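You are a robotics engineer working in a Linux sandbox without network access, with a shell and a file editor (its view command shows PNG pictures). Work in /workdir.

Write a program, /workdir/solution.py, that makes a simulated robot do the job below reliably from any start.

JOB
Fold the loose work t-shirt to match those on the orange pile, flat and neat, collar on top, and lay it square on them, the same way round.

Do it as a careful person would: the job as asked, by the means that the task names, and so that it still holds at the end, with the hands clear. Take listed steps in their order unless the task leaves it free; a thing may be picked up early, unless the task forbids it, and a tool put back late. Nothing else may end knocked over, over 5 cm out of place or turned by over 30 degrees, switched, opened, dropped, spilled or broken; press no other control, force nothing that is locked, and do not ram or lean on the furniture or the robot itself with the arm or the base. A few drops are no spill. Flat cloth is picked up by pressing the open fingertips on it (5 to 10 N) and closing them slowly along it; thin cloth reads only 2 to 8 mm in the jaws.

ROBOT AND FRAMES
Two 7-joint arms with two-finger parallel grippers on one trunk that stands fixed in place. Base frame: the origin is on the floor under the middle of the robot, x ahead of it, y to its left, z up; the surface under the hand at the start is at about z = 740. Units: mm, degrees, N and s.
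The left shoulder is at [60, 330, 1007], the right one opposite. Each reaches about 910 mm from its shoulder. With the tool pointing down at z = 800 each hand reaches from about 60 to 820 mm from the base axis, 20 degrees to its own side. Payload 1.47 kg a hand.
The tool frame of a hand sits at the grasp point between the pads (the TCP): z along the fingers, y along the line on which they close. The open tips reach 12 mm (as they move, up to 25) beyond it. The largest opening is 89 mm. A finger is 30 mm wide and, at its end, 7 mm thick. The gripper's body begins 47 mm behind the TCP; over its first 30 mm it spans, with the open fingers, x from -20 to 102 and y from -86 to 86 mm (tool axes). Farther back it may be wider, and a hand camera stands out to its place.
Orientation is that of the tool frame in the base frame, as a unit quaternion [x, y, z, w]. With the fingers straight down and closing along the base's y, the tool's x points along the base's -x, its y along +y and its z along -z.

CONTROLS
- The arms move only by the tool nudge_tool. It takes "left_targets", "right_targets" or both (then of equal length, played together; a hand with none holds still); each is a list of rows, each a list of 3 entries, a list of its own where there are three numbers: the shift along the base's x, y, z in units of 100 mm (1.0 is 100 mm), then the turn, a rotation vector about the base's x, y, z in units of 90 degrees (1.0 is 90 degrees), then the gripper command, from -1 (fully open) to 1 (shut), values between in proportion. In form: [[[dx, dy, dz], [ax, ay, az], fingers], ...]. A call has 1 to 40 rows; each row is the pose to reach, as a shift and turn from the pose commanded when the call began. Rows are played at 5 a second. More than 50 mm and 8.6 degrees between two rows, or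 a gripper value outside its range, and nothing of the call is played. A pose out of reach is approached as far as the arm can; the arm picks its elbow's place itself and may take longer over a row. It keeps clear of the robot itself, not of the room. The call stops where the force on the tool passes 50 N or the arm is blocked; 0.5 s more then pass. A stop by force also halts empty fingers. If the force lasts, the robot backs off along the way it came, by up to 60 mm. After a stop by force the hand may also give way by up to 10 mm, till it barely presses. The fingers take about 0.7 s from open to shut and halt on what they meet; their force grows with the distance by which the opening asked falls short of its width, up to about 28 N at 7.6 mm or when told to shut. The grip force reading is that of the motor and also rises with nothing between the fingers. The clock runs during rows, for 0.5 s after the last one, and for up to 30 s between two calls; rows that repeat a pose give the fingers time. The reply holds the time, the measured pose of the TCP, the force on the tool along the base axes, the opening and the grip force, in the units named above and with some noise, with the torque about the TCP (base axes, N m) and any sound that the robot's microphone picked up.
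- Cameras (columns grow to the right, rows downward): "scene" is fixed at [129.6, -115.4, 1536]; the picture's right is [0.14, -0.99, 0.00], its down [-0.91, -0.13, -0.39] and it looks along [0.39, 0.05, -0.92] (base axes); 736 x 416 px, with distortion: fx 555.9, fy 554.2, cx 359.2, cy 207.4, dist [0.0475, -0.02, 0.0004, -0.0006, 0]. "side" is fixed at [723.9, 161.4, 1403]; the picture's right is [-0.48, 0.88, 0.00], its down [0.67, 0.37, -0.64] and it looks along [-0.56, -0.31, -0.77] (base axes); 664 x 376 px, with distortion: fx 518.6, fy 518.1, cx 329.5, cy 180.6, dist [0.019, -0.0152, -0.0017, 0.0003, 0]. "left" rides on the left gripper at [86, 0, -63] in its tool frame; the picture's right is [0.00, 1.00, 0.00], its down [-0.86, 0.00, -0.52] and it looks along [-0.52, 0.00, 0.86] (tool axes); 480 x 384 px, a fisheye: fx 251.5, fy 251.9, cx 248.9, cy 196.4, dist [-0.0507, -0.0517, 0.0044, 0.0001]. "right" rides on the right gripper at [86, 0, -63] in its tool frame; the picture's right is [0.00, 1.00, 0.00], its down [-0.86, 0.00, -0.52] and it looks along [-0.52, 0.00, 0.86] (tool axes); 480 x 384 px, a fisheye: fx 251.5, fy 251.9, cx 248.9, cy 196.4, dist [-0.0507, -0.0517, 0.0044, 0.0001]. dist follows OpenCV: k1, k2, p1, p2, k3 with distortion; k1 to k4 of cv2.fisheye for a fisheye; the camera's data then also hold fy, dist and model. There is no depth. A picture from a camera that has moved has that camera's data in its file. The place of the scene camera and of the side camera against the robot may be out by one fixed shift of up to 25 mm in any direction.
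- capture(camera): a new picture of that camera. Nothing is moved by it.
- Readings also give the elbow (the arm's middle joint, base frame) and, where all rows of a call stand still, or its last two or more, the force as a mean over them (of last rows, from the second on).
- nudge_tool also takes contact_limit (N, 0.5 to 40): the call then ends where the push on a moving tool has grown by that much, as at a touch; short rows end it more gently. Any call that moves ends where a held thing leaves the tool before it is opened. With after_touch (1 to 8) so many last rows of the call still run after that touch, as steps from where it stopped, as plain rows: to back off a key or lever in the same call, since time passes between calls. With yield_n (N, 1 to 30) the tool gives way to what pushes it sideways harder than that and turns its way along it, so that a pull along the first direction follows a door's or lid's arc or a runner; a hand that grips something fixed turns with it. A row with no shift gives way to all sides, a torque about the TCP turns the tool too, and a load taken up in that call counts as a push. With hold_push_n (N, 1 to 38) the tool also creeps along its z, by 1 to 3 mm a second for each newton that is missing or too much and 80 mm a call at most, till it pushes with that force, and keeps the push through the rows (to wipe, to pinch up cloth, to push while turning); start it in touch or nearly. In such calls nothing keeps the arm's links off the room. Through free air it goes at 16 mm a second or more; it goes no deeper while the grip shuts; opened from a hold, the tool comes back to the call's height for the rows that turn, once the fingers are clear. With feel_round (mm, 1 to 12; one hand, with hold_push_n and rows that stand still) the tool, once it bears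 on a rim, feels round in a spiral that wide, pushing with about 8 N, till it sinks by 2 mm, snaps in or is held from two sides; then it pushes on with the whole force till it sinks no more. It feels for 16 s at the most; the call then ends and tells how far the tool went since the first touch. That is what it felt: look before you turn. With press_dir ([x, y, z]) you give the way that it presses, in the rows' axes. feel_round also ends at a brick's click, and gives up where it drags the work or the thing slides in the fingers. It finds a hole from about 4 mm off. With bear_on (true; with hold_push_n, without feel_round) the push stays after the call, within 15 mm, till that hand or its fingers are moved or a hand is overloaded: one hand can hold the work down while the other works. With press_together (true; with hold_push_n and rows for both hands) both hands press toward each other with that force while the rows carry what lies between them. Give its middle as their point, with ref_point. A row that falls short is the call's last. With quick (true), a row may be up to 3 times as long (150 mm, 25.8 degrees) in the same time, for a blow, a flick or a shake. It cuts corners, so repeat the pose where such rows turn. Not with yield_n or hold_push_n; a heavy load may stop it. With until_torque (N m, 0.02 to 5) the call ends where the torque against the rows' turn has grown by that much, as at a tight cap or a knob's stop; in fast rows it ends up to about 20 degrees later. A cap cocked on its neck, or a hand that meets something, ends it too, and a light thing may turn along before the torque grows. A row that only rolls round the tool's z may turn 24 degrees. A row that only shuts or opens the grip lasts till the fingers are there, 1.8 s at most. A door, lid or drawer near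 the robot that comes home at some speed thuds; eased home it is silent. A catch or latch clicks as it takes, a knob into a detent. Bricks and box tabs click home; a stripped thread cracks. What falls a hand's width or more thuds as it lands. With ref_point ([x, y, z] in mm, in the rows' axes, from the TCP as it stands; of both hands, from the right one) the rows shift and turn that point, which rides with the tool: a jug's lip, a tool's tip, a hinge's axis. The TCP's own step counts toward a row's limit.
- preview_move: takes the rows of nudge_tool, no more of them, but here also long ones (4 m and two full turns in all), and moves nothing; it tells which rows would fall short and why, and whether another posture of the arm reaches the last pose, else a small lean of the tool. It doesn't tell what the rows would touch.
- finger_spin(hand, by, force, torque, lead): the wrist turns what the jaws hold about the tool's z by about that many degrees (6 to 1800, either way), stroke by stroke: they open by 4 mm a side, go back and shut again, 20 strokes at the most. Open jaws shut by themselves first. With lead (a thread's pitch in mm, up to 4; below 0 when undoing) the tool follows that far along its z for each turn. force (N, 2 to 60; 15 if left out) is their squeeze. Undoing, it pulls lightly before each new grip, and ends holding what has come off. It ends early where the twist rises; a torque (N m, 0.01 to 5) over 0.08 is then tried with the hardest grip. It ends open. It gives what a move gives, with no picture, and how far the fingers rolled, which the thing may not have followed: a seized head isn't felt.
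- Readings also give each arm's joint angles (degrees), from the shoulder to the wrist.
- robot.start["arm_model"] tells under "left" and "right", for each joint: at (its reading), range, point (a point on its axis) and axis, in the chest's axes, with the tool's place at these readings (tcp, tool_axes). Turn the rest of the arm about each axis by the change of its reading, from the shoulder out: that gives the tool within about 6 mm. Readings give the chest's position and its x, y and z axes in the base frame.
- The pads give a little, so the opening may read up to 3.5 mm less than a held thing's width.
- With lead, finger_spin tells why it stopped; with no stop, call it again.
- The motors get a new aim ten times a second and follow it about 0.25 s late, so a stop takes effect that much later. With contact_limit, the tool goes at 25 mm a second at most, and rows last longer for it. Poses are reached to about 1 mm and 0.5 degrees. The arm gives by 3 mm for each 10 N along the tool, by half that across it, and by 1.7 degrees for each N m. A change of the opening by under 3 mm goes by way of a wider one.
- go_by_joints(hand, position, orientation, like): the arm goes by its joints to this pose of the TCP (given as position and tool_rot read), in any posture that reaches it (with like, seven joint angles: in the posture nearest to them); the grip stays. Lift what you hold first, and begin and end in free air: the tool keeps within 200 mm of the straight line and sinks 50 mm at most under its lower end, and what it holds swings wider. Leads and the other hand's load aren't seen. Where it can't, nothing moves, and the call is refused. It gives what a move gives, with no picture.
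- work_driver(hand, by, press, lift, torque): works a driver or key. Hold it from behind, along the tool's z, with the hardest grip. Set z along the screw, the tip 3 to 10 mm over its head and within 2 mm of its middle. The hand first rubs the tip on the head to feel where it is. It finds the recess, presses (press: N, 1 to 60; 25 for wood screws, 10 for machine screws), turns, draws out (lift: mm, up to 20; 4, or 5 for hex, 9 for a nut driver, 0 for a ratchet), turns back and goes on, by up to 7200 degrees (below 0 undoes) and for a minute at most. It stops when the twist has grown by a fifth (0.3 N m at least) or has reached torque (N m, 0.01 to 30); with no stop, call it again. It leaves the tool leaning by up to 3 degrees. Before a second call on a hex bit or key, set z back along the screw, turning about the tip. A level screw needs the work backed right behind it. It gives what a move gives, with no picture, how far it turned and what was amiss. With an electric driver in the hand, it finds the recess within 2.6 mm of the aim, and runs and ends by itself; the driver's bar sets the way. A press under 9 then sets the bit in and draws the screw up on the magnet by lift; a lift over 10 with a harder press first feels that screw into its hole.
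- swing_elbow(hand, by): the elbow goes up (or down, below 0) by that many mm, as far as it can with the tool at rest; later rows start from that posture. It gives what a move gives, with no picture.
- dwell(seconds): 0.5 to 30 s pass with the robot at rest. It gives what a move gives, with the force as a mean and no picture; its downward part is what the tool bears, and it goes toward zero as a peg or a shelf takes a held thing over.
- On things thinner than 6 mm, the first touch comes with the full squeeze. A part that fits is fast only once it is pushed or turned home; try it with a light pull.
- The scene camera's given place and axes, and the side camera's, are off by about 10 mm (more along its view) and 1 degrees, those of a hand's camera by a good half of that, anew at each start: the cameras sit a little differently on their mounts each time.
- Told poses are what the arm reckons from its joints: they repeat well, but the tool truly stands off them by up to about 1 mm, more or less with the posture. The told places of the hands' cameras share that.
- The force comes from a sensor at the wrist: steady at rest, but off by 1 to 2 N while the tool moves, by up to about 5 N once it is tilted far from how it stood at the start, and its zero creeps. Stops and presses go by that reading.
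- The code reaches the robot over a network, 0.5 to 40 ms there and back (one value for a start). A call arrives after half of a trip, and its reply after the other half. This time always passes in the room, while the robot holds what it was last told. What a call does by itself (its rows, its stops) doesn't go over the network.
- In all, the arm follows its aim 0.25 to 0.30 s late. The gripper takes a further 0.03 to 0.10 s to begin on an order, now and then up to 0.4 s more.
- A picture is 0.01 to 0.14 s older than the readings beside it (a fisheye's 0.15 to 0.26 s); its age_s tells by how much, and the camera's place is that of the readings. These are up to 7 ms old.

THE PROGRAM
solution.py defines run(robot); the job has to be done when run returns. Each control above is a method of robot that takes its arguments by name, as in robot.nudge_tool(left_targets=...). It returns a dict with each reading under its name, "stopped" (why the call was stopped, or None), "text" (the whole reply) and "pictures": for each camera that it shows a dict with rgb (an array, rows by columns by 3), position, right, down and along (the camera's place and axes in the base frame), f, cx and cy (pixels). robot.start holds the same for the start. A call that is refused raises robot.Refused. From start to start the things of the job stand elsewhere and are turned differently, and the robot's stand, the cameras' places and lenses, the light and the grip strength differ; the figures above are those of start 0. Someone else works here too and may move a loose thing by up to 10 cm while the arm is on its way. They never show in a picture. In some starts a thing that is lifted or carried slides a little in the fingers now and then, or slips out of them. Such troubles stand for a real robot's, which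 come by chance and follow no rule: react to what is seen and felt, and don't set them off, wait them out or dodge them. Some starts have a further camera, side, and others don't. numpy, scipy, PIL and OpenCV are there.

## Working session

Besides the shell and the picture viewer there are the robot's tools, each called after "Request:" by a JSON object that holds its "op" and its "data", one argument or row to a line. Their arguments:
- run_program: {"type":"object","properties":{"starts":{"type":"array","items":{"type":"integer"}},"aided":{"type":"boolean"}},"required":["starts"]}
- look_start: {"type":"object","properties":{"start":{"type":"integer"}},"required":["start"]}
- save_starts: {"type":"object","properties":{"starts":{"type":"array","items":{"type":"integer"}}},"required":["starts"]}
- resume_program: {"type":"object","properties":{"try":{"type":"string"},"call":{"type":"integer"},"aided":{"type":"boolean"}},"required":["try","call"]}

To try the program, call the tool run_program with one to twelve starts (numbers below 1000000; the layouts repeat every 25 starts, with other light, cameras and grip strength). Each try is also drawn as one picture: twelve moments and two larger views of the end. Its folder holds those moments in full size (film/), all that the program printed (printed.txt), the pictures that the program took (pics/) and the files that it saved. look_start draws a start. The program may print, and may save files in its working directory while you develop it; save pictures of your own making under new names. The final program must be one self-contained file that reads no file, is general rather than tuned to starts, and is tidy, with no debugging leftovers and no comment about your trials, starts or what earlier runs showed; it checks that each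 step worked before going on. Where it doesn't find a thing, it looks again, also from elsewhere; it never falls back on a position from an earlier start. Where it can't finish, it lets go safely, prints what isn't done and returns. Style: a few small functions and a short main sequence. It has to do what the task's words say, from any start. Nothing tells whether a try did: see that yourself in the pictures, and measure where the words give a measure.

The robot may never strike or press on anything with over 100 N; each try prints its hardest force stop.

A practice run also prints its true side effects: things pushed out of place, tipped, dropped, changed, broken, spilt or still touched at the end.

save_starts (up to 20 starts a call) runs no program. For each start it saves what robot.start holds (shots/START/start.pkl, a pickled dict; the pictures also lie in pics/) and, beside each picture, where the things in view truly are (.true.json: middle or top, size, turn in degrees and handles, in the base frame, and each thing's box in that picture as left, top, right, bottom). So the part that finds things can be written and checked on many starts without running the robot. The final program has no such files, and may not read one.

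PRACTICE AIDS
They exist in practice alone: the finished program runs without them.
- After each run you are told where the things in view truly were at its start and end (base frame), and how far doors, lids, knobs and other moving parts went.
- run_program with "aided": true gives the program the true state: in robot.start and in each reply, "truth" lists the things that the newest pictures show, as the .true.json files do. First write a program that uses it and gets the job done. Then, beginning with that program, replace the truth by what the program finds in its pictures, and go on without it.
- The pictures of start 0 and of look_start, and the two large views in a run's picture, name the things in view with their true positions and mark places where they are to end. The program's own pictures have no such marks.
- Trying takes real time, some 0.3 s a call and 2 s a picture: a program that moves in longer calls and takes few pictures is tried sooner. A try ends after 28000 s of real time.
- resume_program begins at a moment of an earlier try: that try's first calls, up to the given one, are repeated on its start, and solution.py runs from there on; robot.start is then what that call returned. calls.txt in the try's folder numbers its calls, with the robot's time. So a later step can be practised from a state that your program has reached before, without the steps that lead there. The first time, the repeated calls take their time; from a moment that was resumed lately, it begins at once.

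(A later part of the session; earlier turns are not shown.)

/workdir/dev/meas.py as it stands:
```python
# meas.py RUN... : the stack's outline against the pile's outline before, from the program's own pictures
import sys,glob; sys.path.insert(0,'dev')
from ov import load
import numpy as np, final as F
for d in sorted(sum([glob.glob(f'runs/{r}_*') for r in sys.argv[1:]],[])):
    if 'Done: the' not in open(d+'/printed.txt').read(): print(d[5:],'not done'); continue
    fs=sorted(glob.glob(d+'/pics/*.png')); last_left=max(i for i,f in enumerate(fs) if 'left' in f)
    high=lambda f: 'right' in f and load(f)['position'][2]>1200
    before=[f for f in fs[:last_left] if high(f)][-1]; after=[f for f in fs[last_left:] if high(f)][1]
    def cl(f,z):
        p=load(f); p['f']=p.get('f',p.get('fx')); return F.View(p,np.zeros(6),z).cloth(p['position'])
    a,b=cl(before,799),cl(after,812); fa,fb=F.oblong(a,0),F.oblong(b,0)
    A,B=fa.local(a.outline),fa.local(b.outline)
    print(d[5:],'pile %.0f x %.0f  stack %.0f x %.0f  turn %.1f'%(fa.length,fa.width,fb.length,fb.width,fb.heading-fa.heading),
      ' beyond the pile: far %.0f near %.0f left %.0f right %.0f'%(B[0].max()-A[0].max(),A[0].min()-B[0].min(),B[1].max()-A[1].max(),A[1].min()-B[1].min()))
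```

View /workdir/dev/m.png

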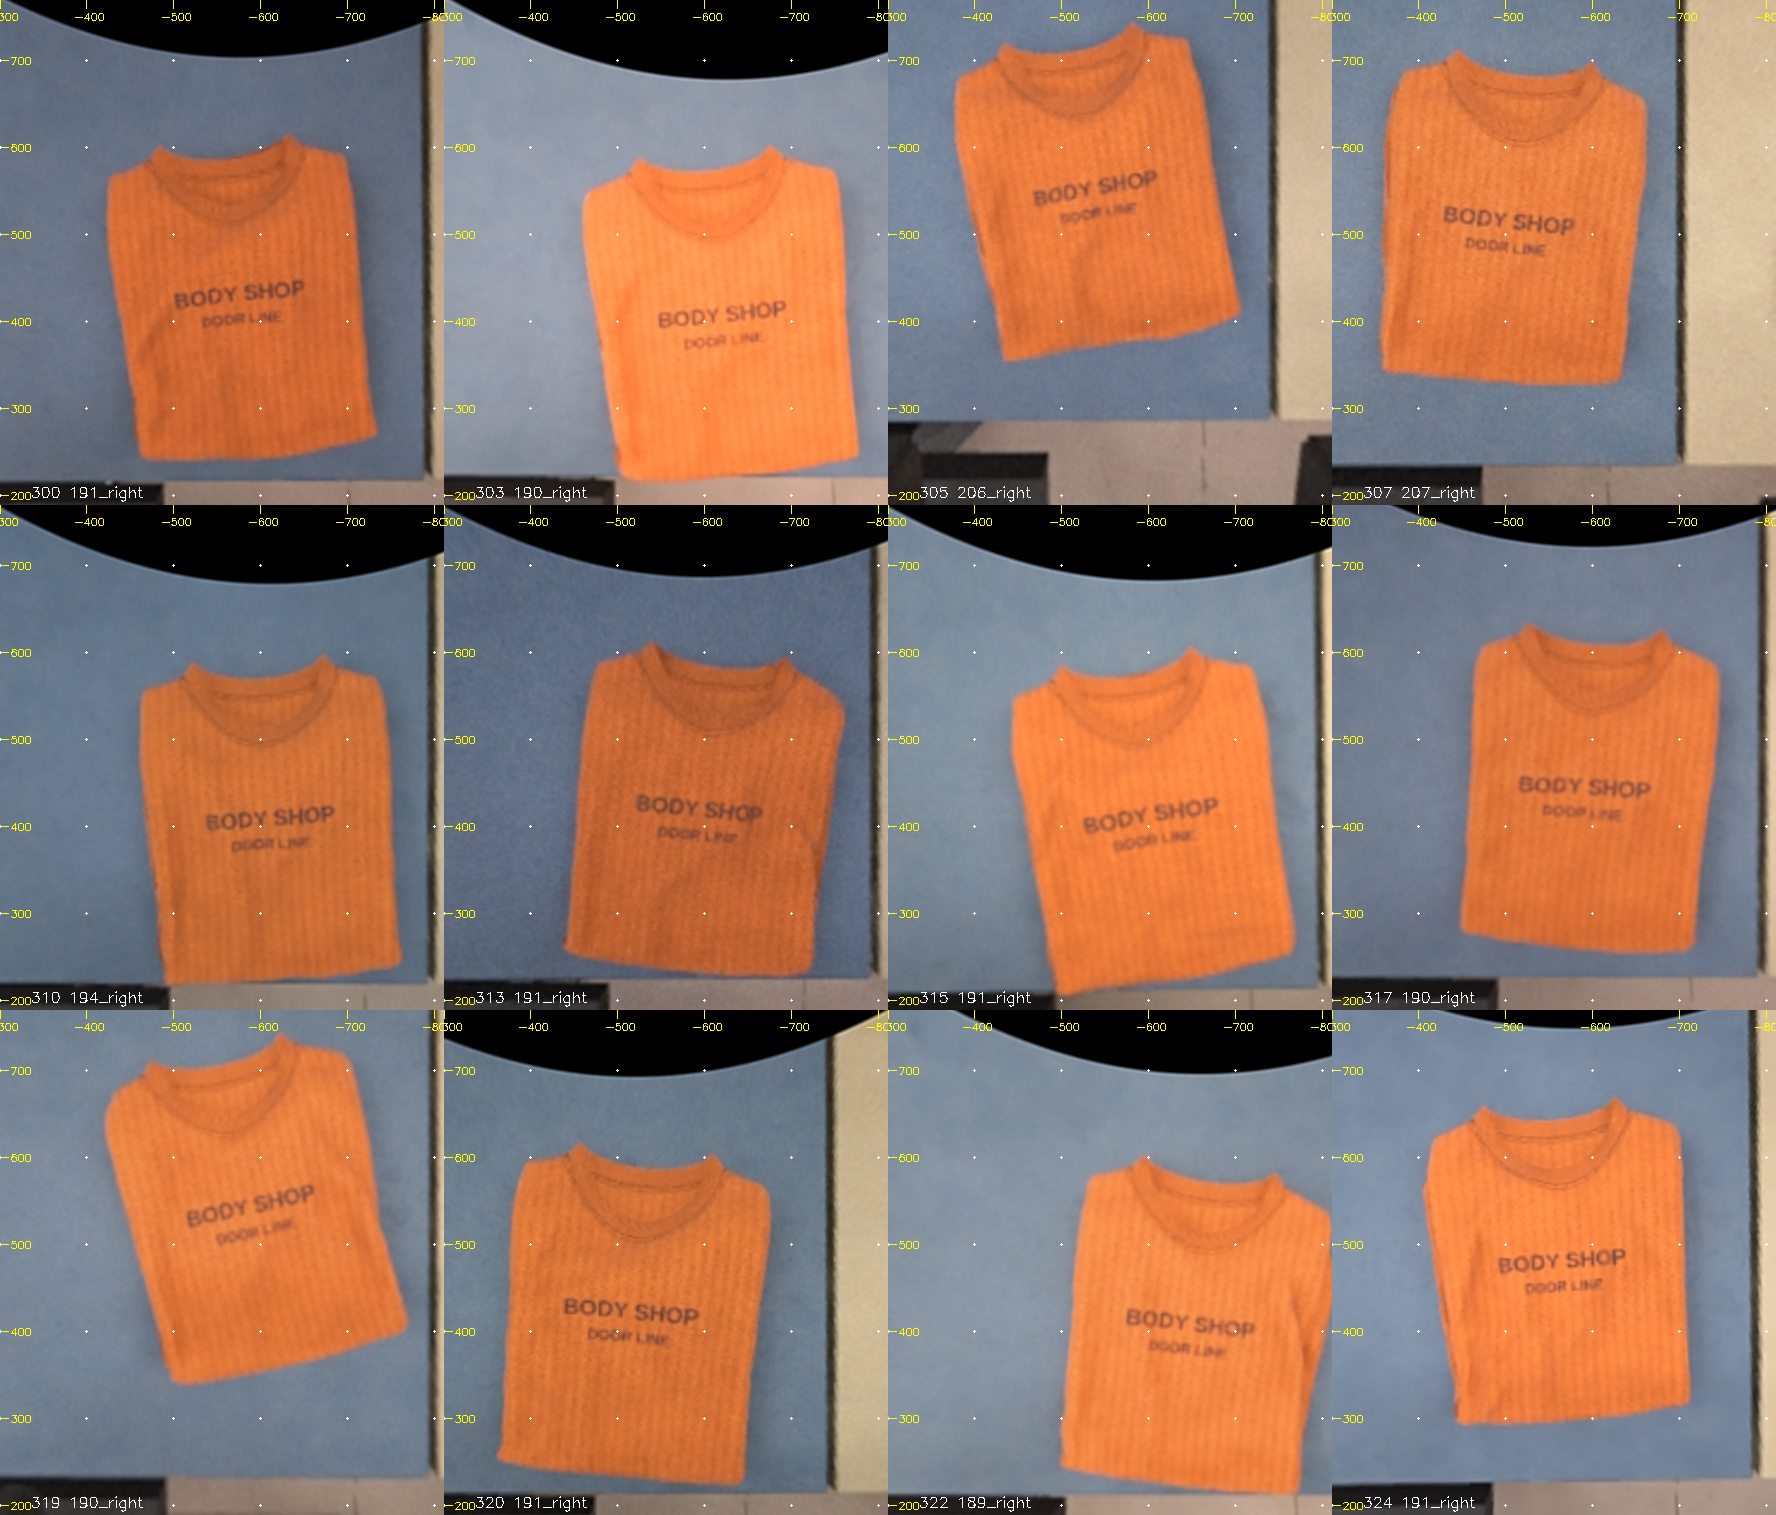

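Request:
{"op": "run_program", "data": {
  "starts": [401,402,404,406,408,409,411,412,414,416,418,423]
}}

```text
start 401: the program ran to its end; ended at 326 s after 158 calls; force stops 0; side effects: none; picture: runs/043_start401/film.png
truly, at the start (base frame, mm): loose work t-shirt middle [454.0, 44.0, 744.0], its own corners (two of the hem, then the upper outer ends) [[427.0, 357.0, 747.0], [662.0, -77.0, 746.0], [589.0, -319.0, 741.0], [478.0, 396.0, 741.0]], the middle of its top edge [664.0, 58.0, 742.0], 64% lying open; folded orange t-shirt middle [534.0, -583.0, 789.0], turned -77.0 degrees; folded orange t-shirt middle [543.0, -588.0, 769.0], turned -76.0 degrees; folded orange t-shirt middle [547.0, -578.0, 749.0], turned -79.0 degrees
truly, at the end (base frame, mm): loose work t-shirt middle [510.0, -581.0, 811.0], its own corners (two of the hem, then the upper outer ends) [[635.0, -451.0, 803.0], [665.0, -628.0, 803.0], [568.0, -515.0, 820.0], [595.0, -598.0, 816.0]], the middle of its top edge [693.0, -528.0, 800.0], 30% lying open; folded orange t-shirt middle [533.0, -575.0, 789.0], turned -76.0 degrees
Done: the shirt lies folded on the pile.

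start 402: the program ran to its end; ended at 296 s after 158 calls; force stops 0; side effects: none; picture: runs/043_start402/film.png
truly, at the start (base frame, mm): loose work t-shirt middle [451.0, 65.0, 744.0], its own corners (two of the hem, then the upper outer ends) [[474.0, 378.0, 747.0], [637.0, -88.0, 746.0], [526.0, -315.0, 741.0], [531.0, 408.0, 741.0]], the middle of its top edge [660.0, 46.0, 742.0], 64% lying open
truly, at the end (base frame, mm): loose work t-shirt middle [448.0, -569.0, 813.0], its own corners (two of the hem, then the upper outer ends) [[621.0, -511.0, 808.0], [581.0, -687.0, 803.0], [516.0, -526.0, 829.0], [500.0, -622.0, 814.0]], the middle of its top edge [628.0, -582.0, 800.0], 28% lying open; folded orange t-shirt middle [469.0, -568.0, 789.0], turned -97.0 degrees
Done: the shirt lies folded on the pile.

start 404: the program ran to its end; ended at 300 s after 158 calls; force stops 0; side effects: none; picture: runs/043_start404/film.png
truly, at the start (base frame, mm): loose work t-shirt middle [478.0, 41.0, 744.0], its own corners (two of the hem, then the upper outer ends) [[474.0, 355.0, 747.0], [676.0, -96.0, 746.0], [584.0, -332.0, 741.0], [529.0, 390.0, 741.0]], the middle of its top edge [687.0, 39.0, 742.0], 64% lying open
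truly, at the end (base frame, mm): loose work t-shirt middle [441.0, -595.0, 811.0], its own corners (two of the hem, then the upper outer ends) [[609.0, -519.0, 806.0], [573.0, -690.0, 804.0], [517.0, -554.0, 823.0], [503.0, -648.0, 820.0]], the middle of its top edge [628.0, -599.0, 800.0], 29% lying open; folded orange t-shirt middle [469.0, -594.0, 789.0], turned -95.0 degrees
Done: the shirt lies folded on the pile.

start 406: the program ran to its end; ended at 323 s after 173 calls; force stops 0; side effects: none; picture: runs/043_start406/film.png
truly, at the start (base frame, mm): loose work t-shirt middle [465.0, 151.0, 744.0], its own corners (two of the hem, then the upper outer ends) [[440.0, 464.0, 747.0], [671.0, 28.0, 746.0], [596.0, -214.0, 741.0], [492.0, 503.0, 741.0]], the middle of its top edge [674.0, 163.0, 742.0], 64% lying open
truly, at the end (base frame, mm): loose work t-shirt middle [501.0, -470.0, 812.0], its own corners (two of the hem, then the upper outer ends) [[657.0, -376.0, 802.0], [644.0, -569.0, 809.0], [561.0, -415.0, 820.0], [573.0, -491.0, 814.0]], the middle of its top edge [687.0, -468.0, 800.0], 29% lying open; folded orange t-shirt middle [521.0, -465.0, 789.0], turned -90.0 degrees
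Done: the shirt lies folded on the pile.

start 408: the program ran to its end; ended at 316 s after 158 calls; force stops 0; side effects: none; picture: runs/043_start408/film.png
truly, at the start (base frame, mm): loose work t-shirt middle [496.0, 29.0, 744.0], its own corners (two of the hem, then the upper outer ends) [[505.0, 343.0, 747.0], [689.0, -116.0, 746.0], [588.0, -347.0, 741.0], [561.0, 376.0, 741.0]], the middle of its top edge [706.0, 19.0, 742.0], 64% lying open
truly, at the end (base frame, mm): loose work t-shirt middle [440.0, -569.0, 811.0], its own corners (two of the hem, then the upper outer ends) [[573.0, -444.0, 807.0], [597.0, -614.0, 811.0], [513.0, -517.0, 810.0], [522.0, -590.0, 804.0]], the middle of its top edge [624.0, -528.0, 800.0], 30% lying open; folded orange t-shirt middle [460.0, -566.0, 789.0], turned -80.0 degrees
Done: the shirt lies folded on the pile.

start 409: the program ran to its end; ended at 329 s after 173 calls; force stops 0; side effects: none; picture: runs/043_start409/film.png
truly, at the start (base frame, mm): loose work t-shirt middle [484.0, 118.0, 744.0], its own corners (two of the hem, then the upper outer ends) [[503.0, 431.0, 746.0], [671.0, -33.0, 746.0], [563.0, -261.0, 741.0], [560.0, 462.0, 741.0]], the middle of its top edge [693.0, 101.0, 742.0], 64% lying open
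truly, at the end (base frame, mm): loose work t-shirt middle [538.0, -489.0, 811.0], its own corners (two of the hem, then the upper outer ends) [[685.0, -397.0, 804.0], [690.0, -542.0, 808.0], [603.0, -430.0, 811.0], [603.0, -522.0, 815.0]], the middle of its top edge [722.0, -458.0, 800.0], 29% lying open; folded orange t-shirt middle [557.0, -480.0, 789.0], turned -83.0 degrees
Done: the shirt lies folded on the pile.

start 411: the program ran to its end; ended at 326 s after 173 calls; force stops 0; side effects: none; picture: runs/043_start411/film.png
truly, at the start (base frame, mm): loose work t-shirt middle [520.0, 122.0, 744.0], its own corners (two of the hem, then the upper outer ends) [[523.0, 436.0, 747.0], [715.0, -19.0, 746.0], [618.0, -253.0, 741.0], [579.0, 470.0, 741.0]], the middle of its top edge [730.0, 116.0, 742.0], 64% lying open; folded orange t-shirt middle [544.0, -494.0, 789.0], turned -95.0 degrees
truly, at the end (base frame, mm): loose work t-shirt middle [520.0, -488.0, 812.0], its own corners (two of the hem, then the upper outer ends) [[667.0, -437.0, 808.0], [624.0, -619.0, 811.0], [610.0, -495.0, 821.0], [587.0, -508.0, 815.0]], the middle of its top edge [712.0, -498.0, 800.0], 30% lying open; folded orange t-shirt middle [537.0, -483.0, 789.0], turned -96.0 degrees
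Done: the shirt lies folded on the pile.

start 412: the program ran to its end; ended at 307 s after 158 calls; force stops 0; side effects: none; picture: runs/043_start412/film.png
truly, at the start (base frame, mm): loose work t-shirt middle [454.0, 27.0, 744.0], its own corners (two of the hem, then the upper outer ends) [[480.0, 340.0, 747.0], [638.0, -128.0, 746.0], [526.0, -354.0, 741.0], [538.0, 370.0, 741.0]], the middle of its top edge [663.0, 6.0, 742.0], 64% lying open
truly, at the end (base frame, mm): loose work t-shirt middle [436.0, -566.0, 813.0], its own corners (two of the hem, then the upper outer ends) [[586.0, -463.0, 804.0], [574.0, -647.0, 805.0], [514.0, -523.0, 817.0], [490.0, -613.0, 821.0]], the middle of its top edge [623.0, -576.0, 800.0], 29% lying open; folded orange t-shirt middle [457.0, -562.0, 789.0], turned -93.0 degrees
Done: the shirt lies folded on the pile.

start 414: the program ran to its end; ended at 334 s after 173 calls; force stops 0; side effects: none; picture: runs/043_start414/film.png
truly, at the start (base frame, mm): loose work t-shirt middle [489.0, 100.0, 744.0], its own corners (two of the hem, then the upper outer ends) [[534.0, 411.0, 747.0], [664.0, -66.0, 746.0], [537.0, -285.0, 741.0], [594.0, 437.0, 741.0]], the middle of its top edge [696.0, 66.0, 742.0], 64% lying open
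truly, at the end (base frame, mm): loose work t-shirt middle [454.0, -506.0, 812.0], its own corners (two of the hem, then the upper outer ends) [[609.0, -402.0, 808.0], [583.0, -575.0, 811.0], [546.0, -484.0, 816.0], [511.0, -559.0, 806.0]], the middle of its top edge [644.0, -509.0, 800.0], 30% lying open; folded orange t-shirt middle [474.0, -512.0, 789.0], turned -94.0 degrees
Done: the shirt lies folded on the pile.

start 416: the program ran to its end; ended at 300 s after 158 calls; force stops 0; side effects: none; picture: runs/043_start416/film.png
truly, at the start (base frame, mm): loose work t-shirt middle [426.0, 75.0, 744.0], its own corners (two of the hem, then the upper outer ends) [[456.0, 388.0, 747.0], [607.0, -83.0, 746.0], [491.0, -307.0, 741.0], [515.0, 417.0, 741.0]], the middle of its top edge [633.0, 50.0, 742.0], 64% lying open
truly, at the end (base frame, mm): loose work t-shirt middle [478.0, -564.0, 812.0], its own corners (two of the hem, then the upper outer ends) [[638.0, -499.0, 809.0], [618.0, -659.0, 809.0], [554.0, -549.0, 820.0], [541.0, -604.0, 808.0]], the middle of its top edge [662.0, -566.0, 800.0], 29% lying open; folded orange t-shirt middle [502.0, -562.0, 789.0], turned -96.0 degrees
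Done: the shirt lies folded on the pile.

start 418: the program ran to its end; ended at 306 s after 158 calls; force stops 0; side effects: none; picture: runs/043_start418/film.png
truly, at the start (base frame, mm): loose work t-shirt middle [450.0, 32.0, 744.0], its own corners (two of the hem, then the upper outer ends) [[495.0, 342.0, 746.0], [623.0, -135.0, 746.0], [496.0, -353.0, 741.0], [555.0, 368.0, 741.0]], the middle of its top edge [656.0, -3.0, 742.0], 64% lying open; folded orange t-shirt middle [449.0, -585.0, 789.0], turned -90.0 degrees; folded orange t-shirt middle [458.0, -588.0, 769.0], turned -88.0 degrees; folded orange t-shirt middle [466.0, -585.0, 749.0], turned -91.0 degrees
truly, at the end (base frame, mm): loose work t-shirt middle [445.0, -579.0, 812.0], its own corners (two of the hem, then the upper outer ends) [[579.0, -455.0, 803.0], [598.0, -638.0, 809.0], [519.0, -537.0, 811.0], [519.0, -608.0, 809.0]], the middle of its top edge [632.0, -550.0, 800.0], 30% lying open; folded orange t-shirt middle [464.0, -576.0, 789.0], turned -86.0 degrees
Done: the shirt lies folded on the pile.

start 423: the program ran to its end; ended at 333 s after 173 calls; force stops 0; side effects: none; picture: runs/043_start423/film.png
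truly, at the start (base frame, mm): loose work t-shirt middle [530.0, 119.0, 744.0], its own corners (two of the hem, then the upper outer ends) [[550.0, 432.0, 747.0], [717.0, -33.0, 746.0], [608.0, -261.0, 741.0], [607.0, 463.0, 741.0]], the middle of its top edge [739.0, 101.0, 742.0], 64% lying open
truly, at the end (base frame, mm): loose work t-shirt middle [520.0, -451.0, 811.0], its own corners (two of the hem, then the upper outer ends) [[679.0, -345.0, 805.0], [667.0, -515.0, 804.0], [593.0, -403.0, 808.0], [576.0, -501.0, 811.0]], the middle of its top edge [704.0, -446.0, 800.0], 29% lying open; folded orange t-shirt middle [543.0, -451.0, 789.0], turned -91.0 degrees
Done: the shirt lies folded on the pile.
```

```bash
cd /workdir; python3 dev/meas.py 043; python3 dev/ov.py "043_*" 4 1.15 813 190 770 -800 -290 right:-1; cmp solution.py dev/final.py && echo same
```

```text
043_start401 pile 352 x 271  stack 375 x 282  turn 0.0  beyond the pile: far 11 near 13 left 10 right 2
043_start402 pile 344 x 266  stack 356 x 265  turn 0.9  beyond the pile: far 2 near 9 left 0 right -1
043_start404 pile 343 x 264  stack 361 x 270  turn 0.3  beyond the pile: far 2 near 17 left 7 right 2
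043_start406 pile 344 x 266  stack 367 x 272  turn 0.4  beyond the pile: far 10 near 12 left 2 right 6
043_start408 pile 351 x 270  stack 374 x 285  turn 1.2  beyond the pile: far 11 near 12 left 18 right 8
043_start409 pile 339 x 262  stack 360 x 269  turn 0.1  beyond the pile: far 9 near 11 left 2 right 9
043_start411 pile 344 x 266  stack 371 x 285  turn -1.8  beyond the pile: far 18 near 8 left 4 right 18
043_start412 pile 349 x 268  stack 373 x 279  turn 0.8  beyond the pile: far 12 near 11 left 9 right 6
043_start414 pile 354 x 271  stack 379 x 281  turn 2.3  beyond the pile: far 13 near 12 left 15 right -3
043_start416 pile 343 x 264  stack 360 x 279  turn 2.6  beyond the pile: far 3 near 14 left 14 right 7
043_start418 pile 357 x 276  stack 382 x 292  turn 2.8  beyond the pile: far 16 near 11 left 17 right 6
043_start423 pile 340 x 262  stack 356 x 272  turn 2.0  beyond the pile: far 5 near 11 left 13 right 0
same
```

View /workdir/dev/m.png

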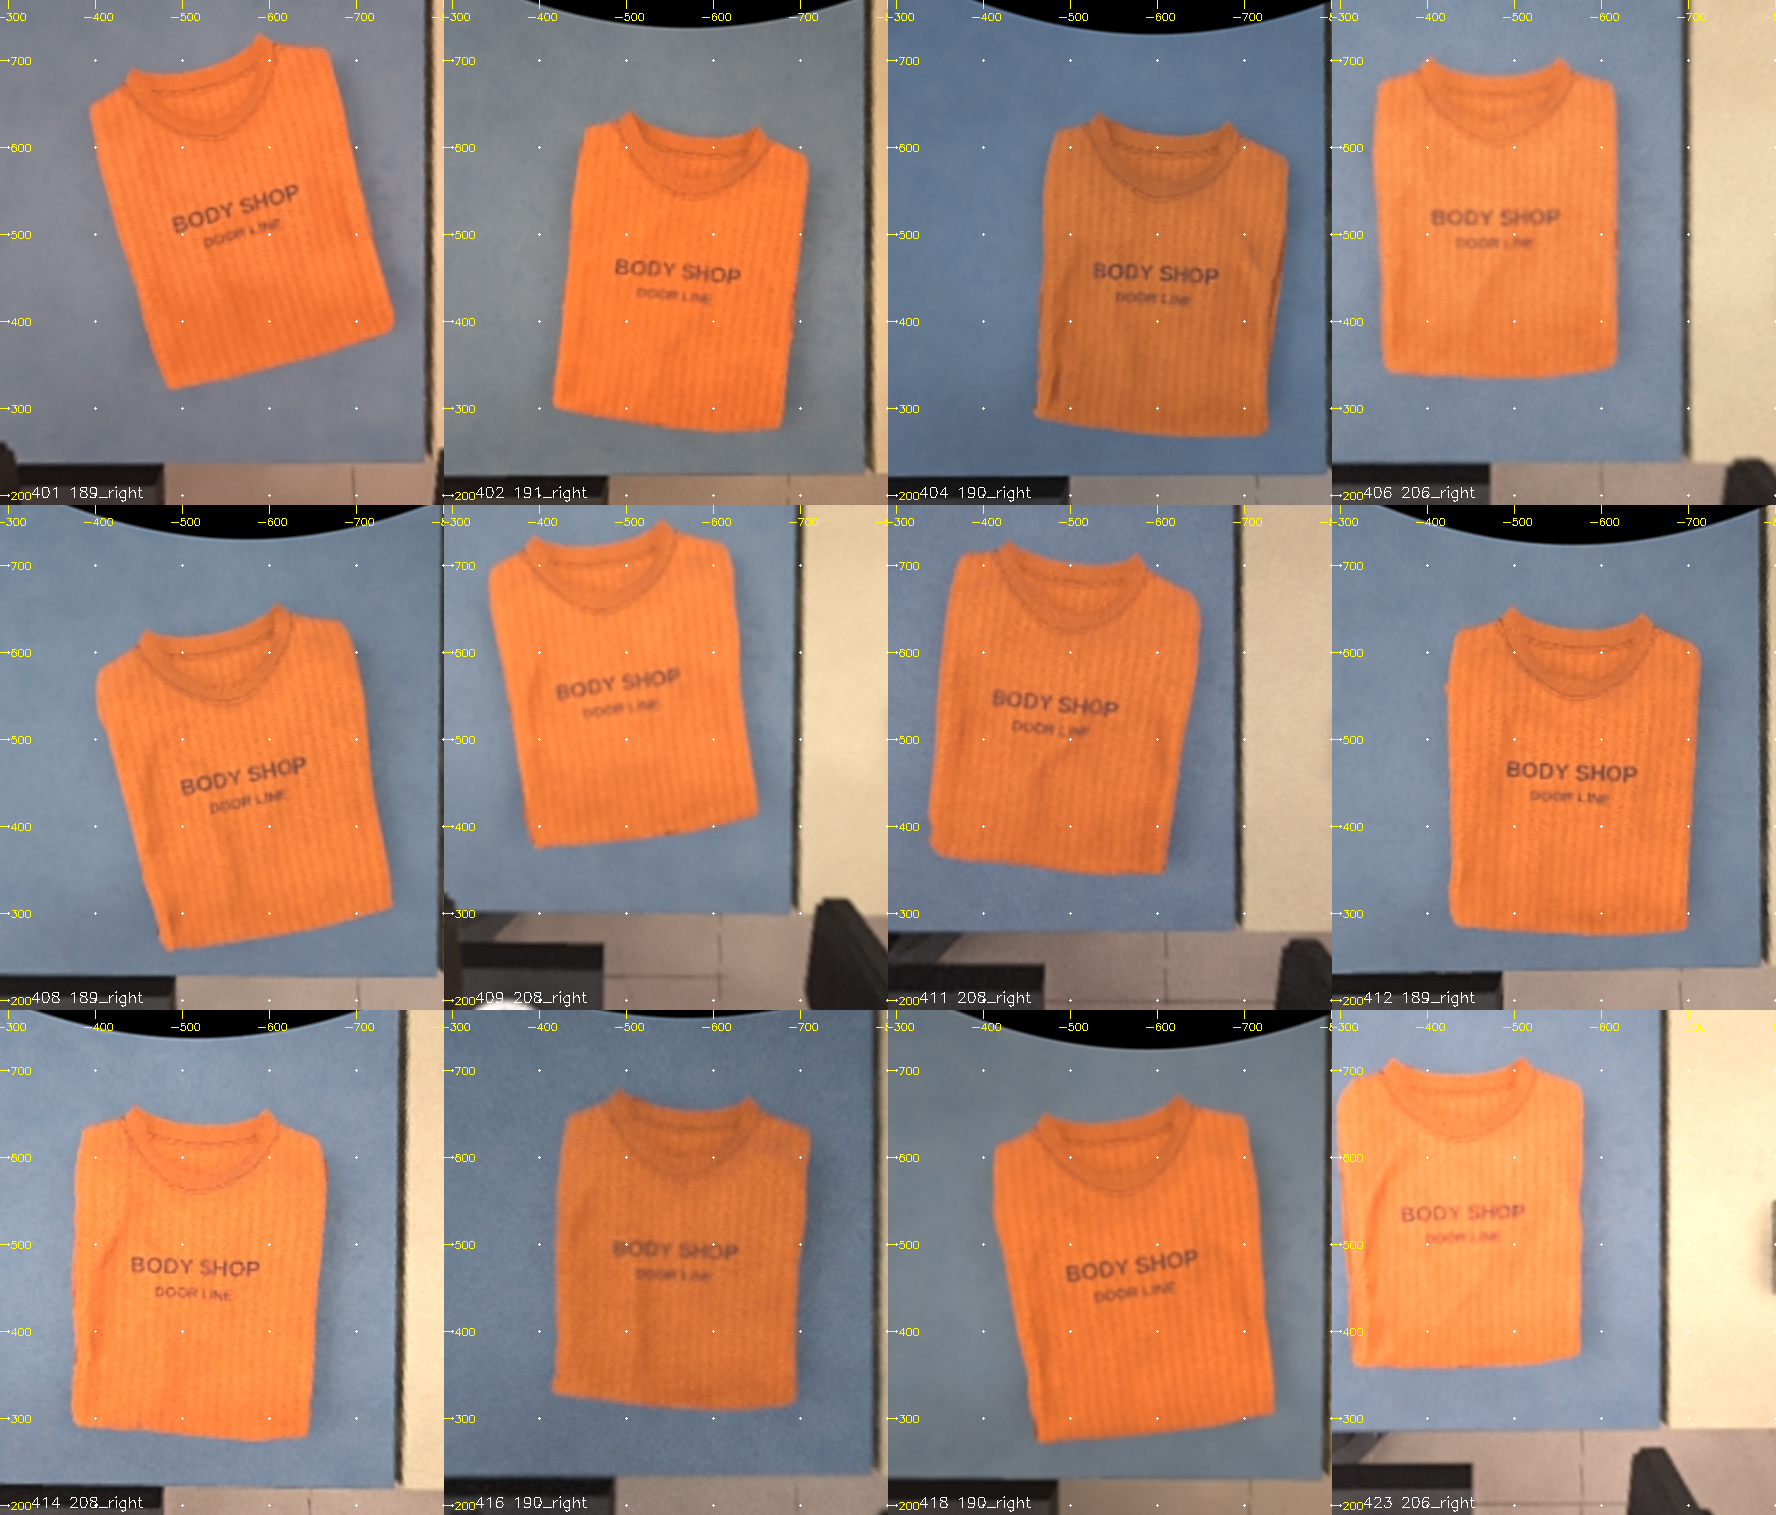

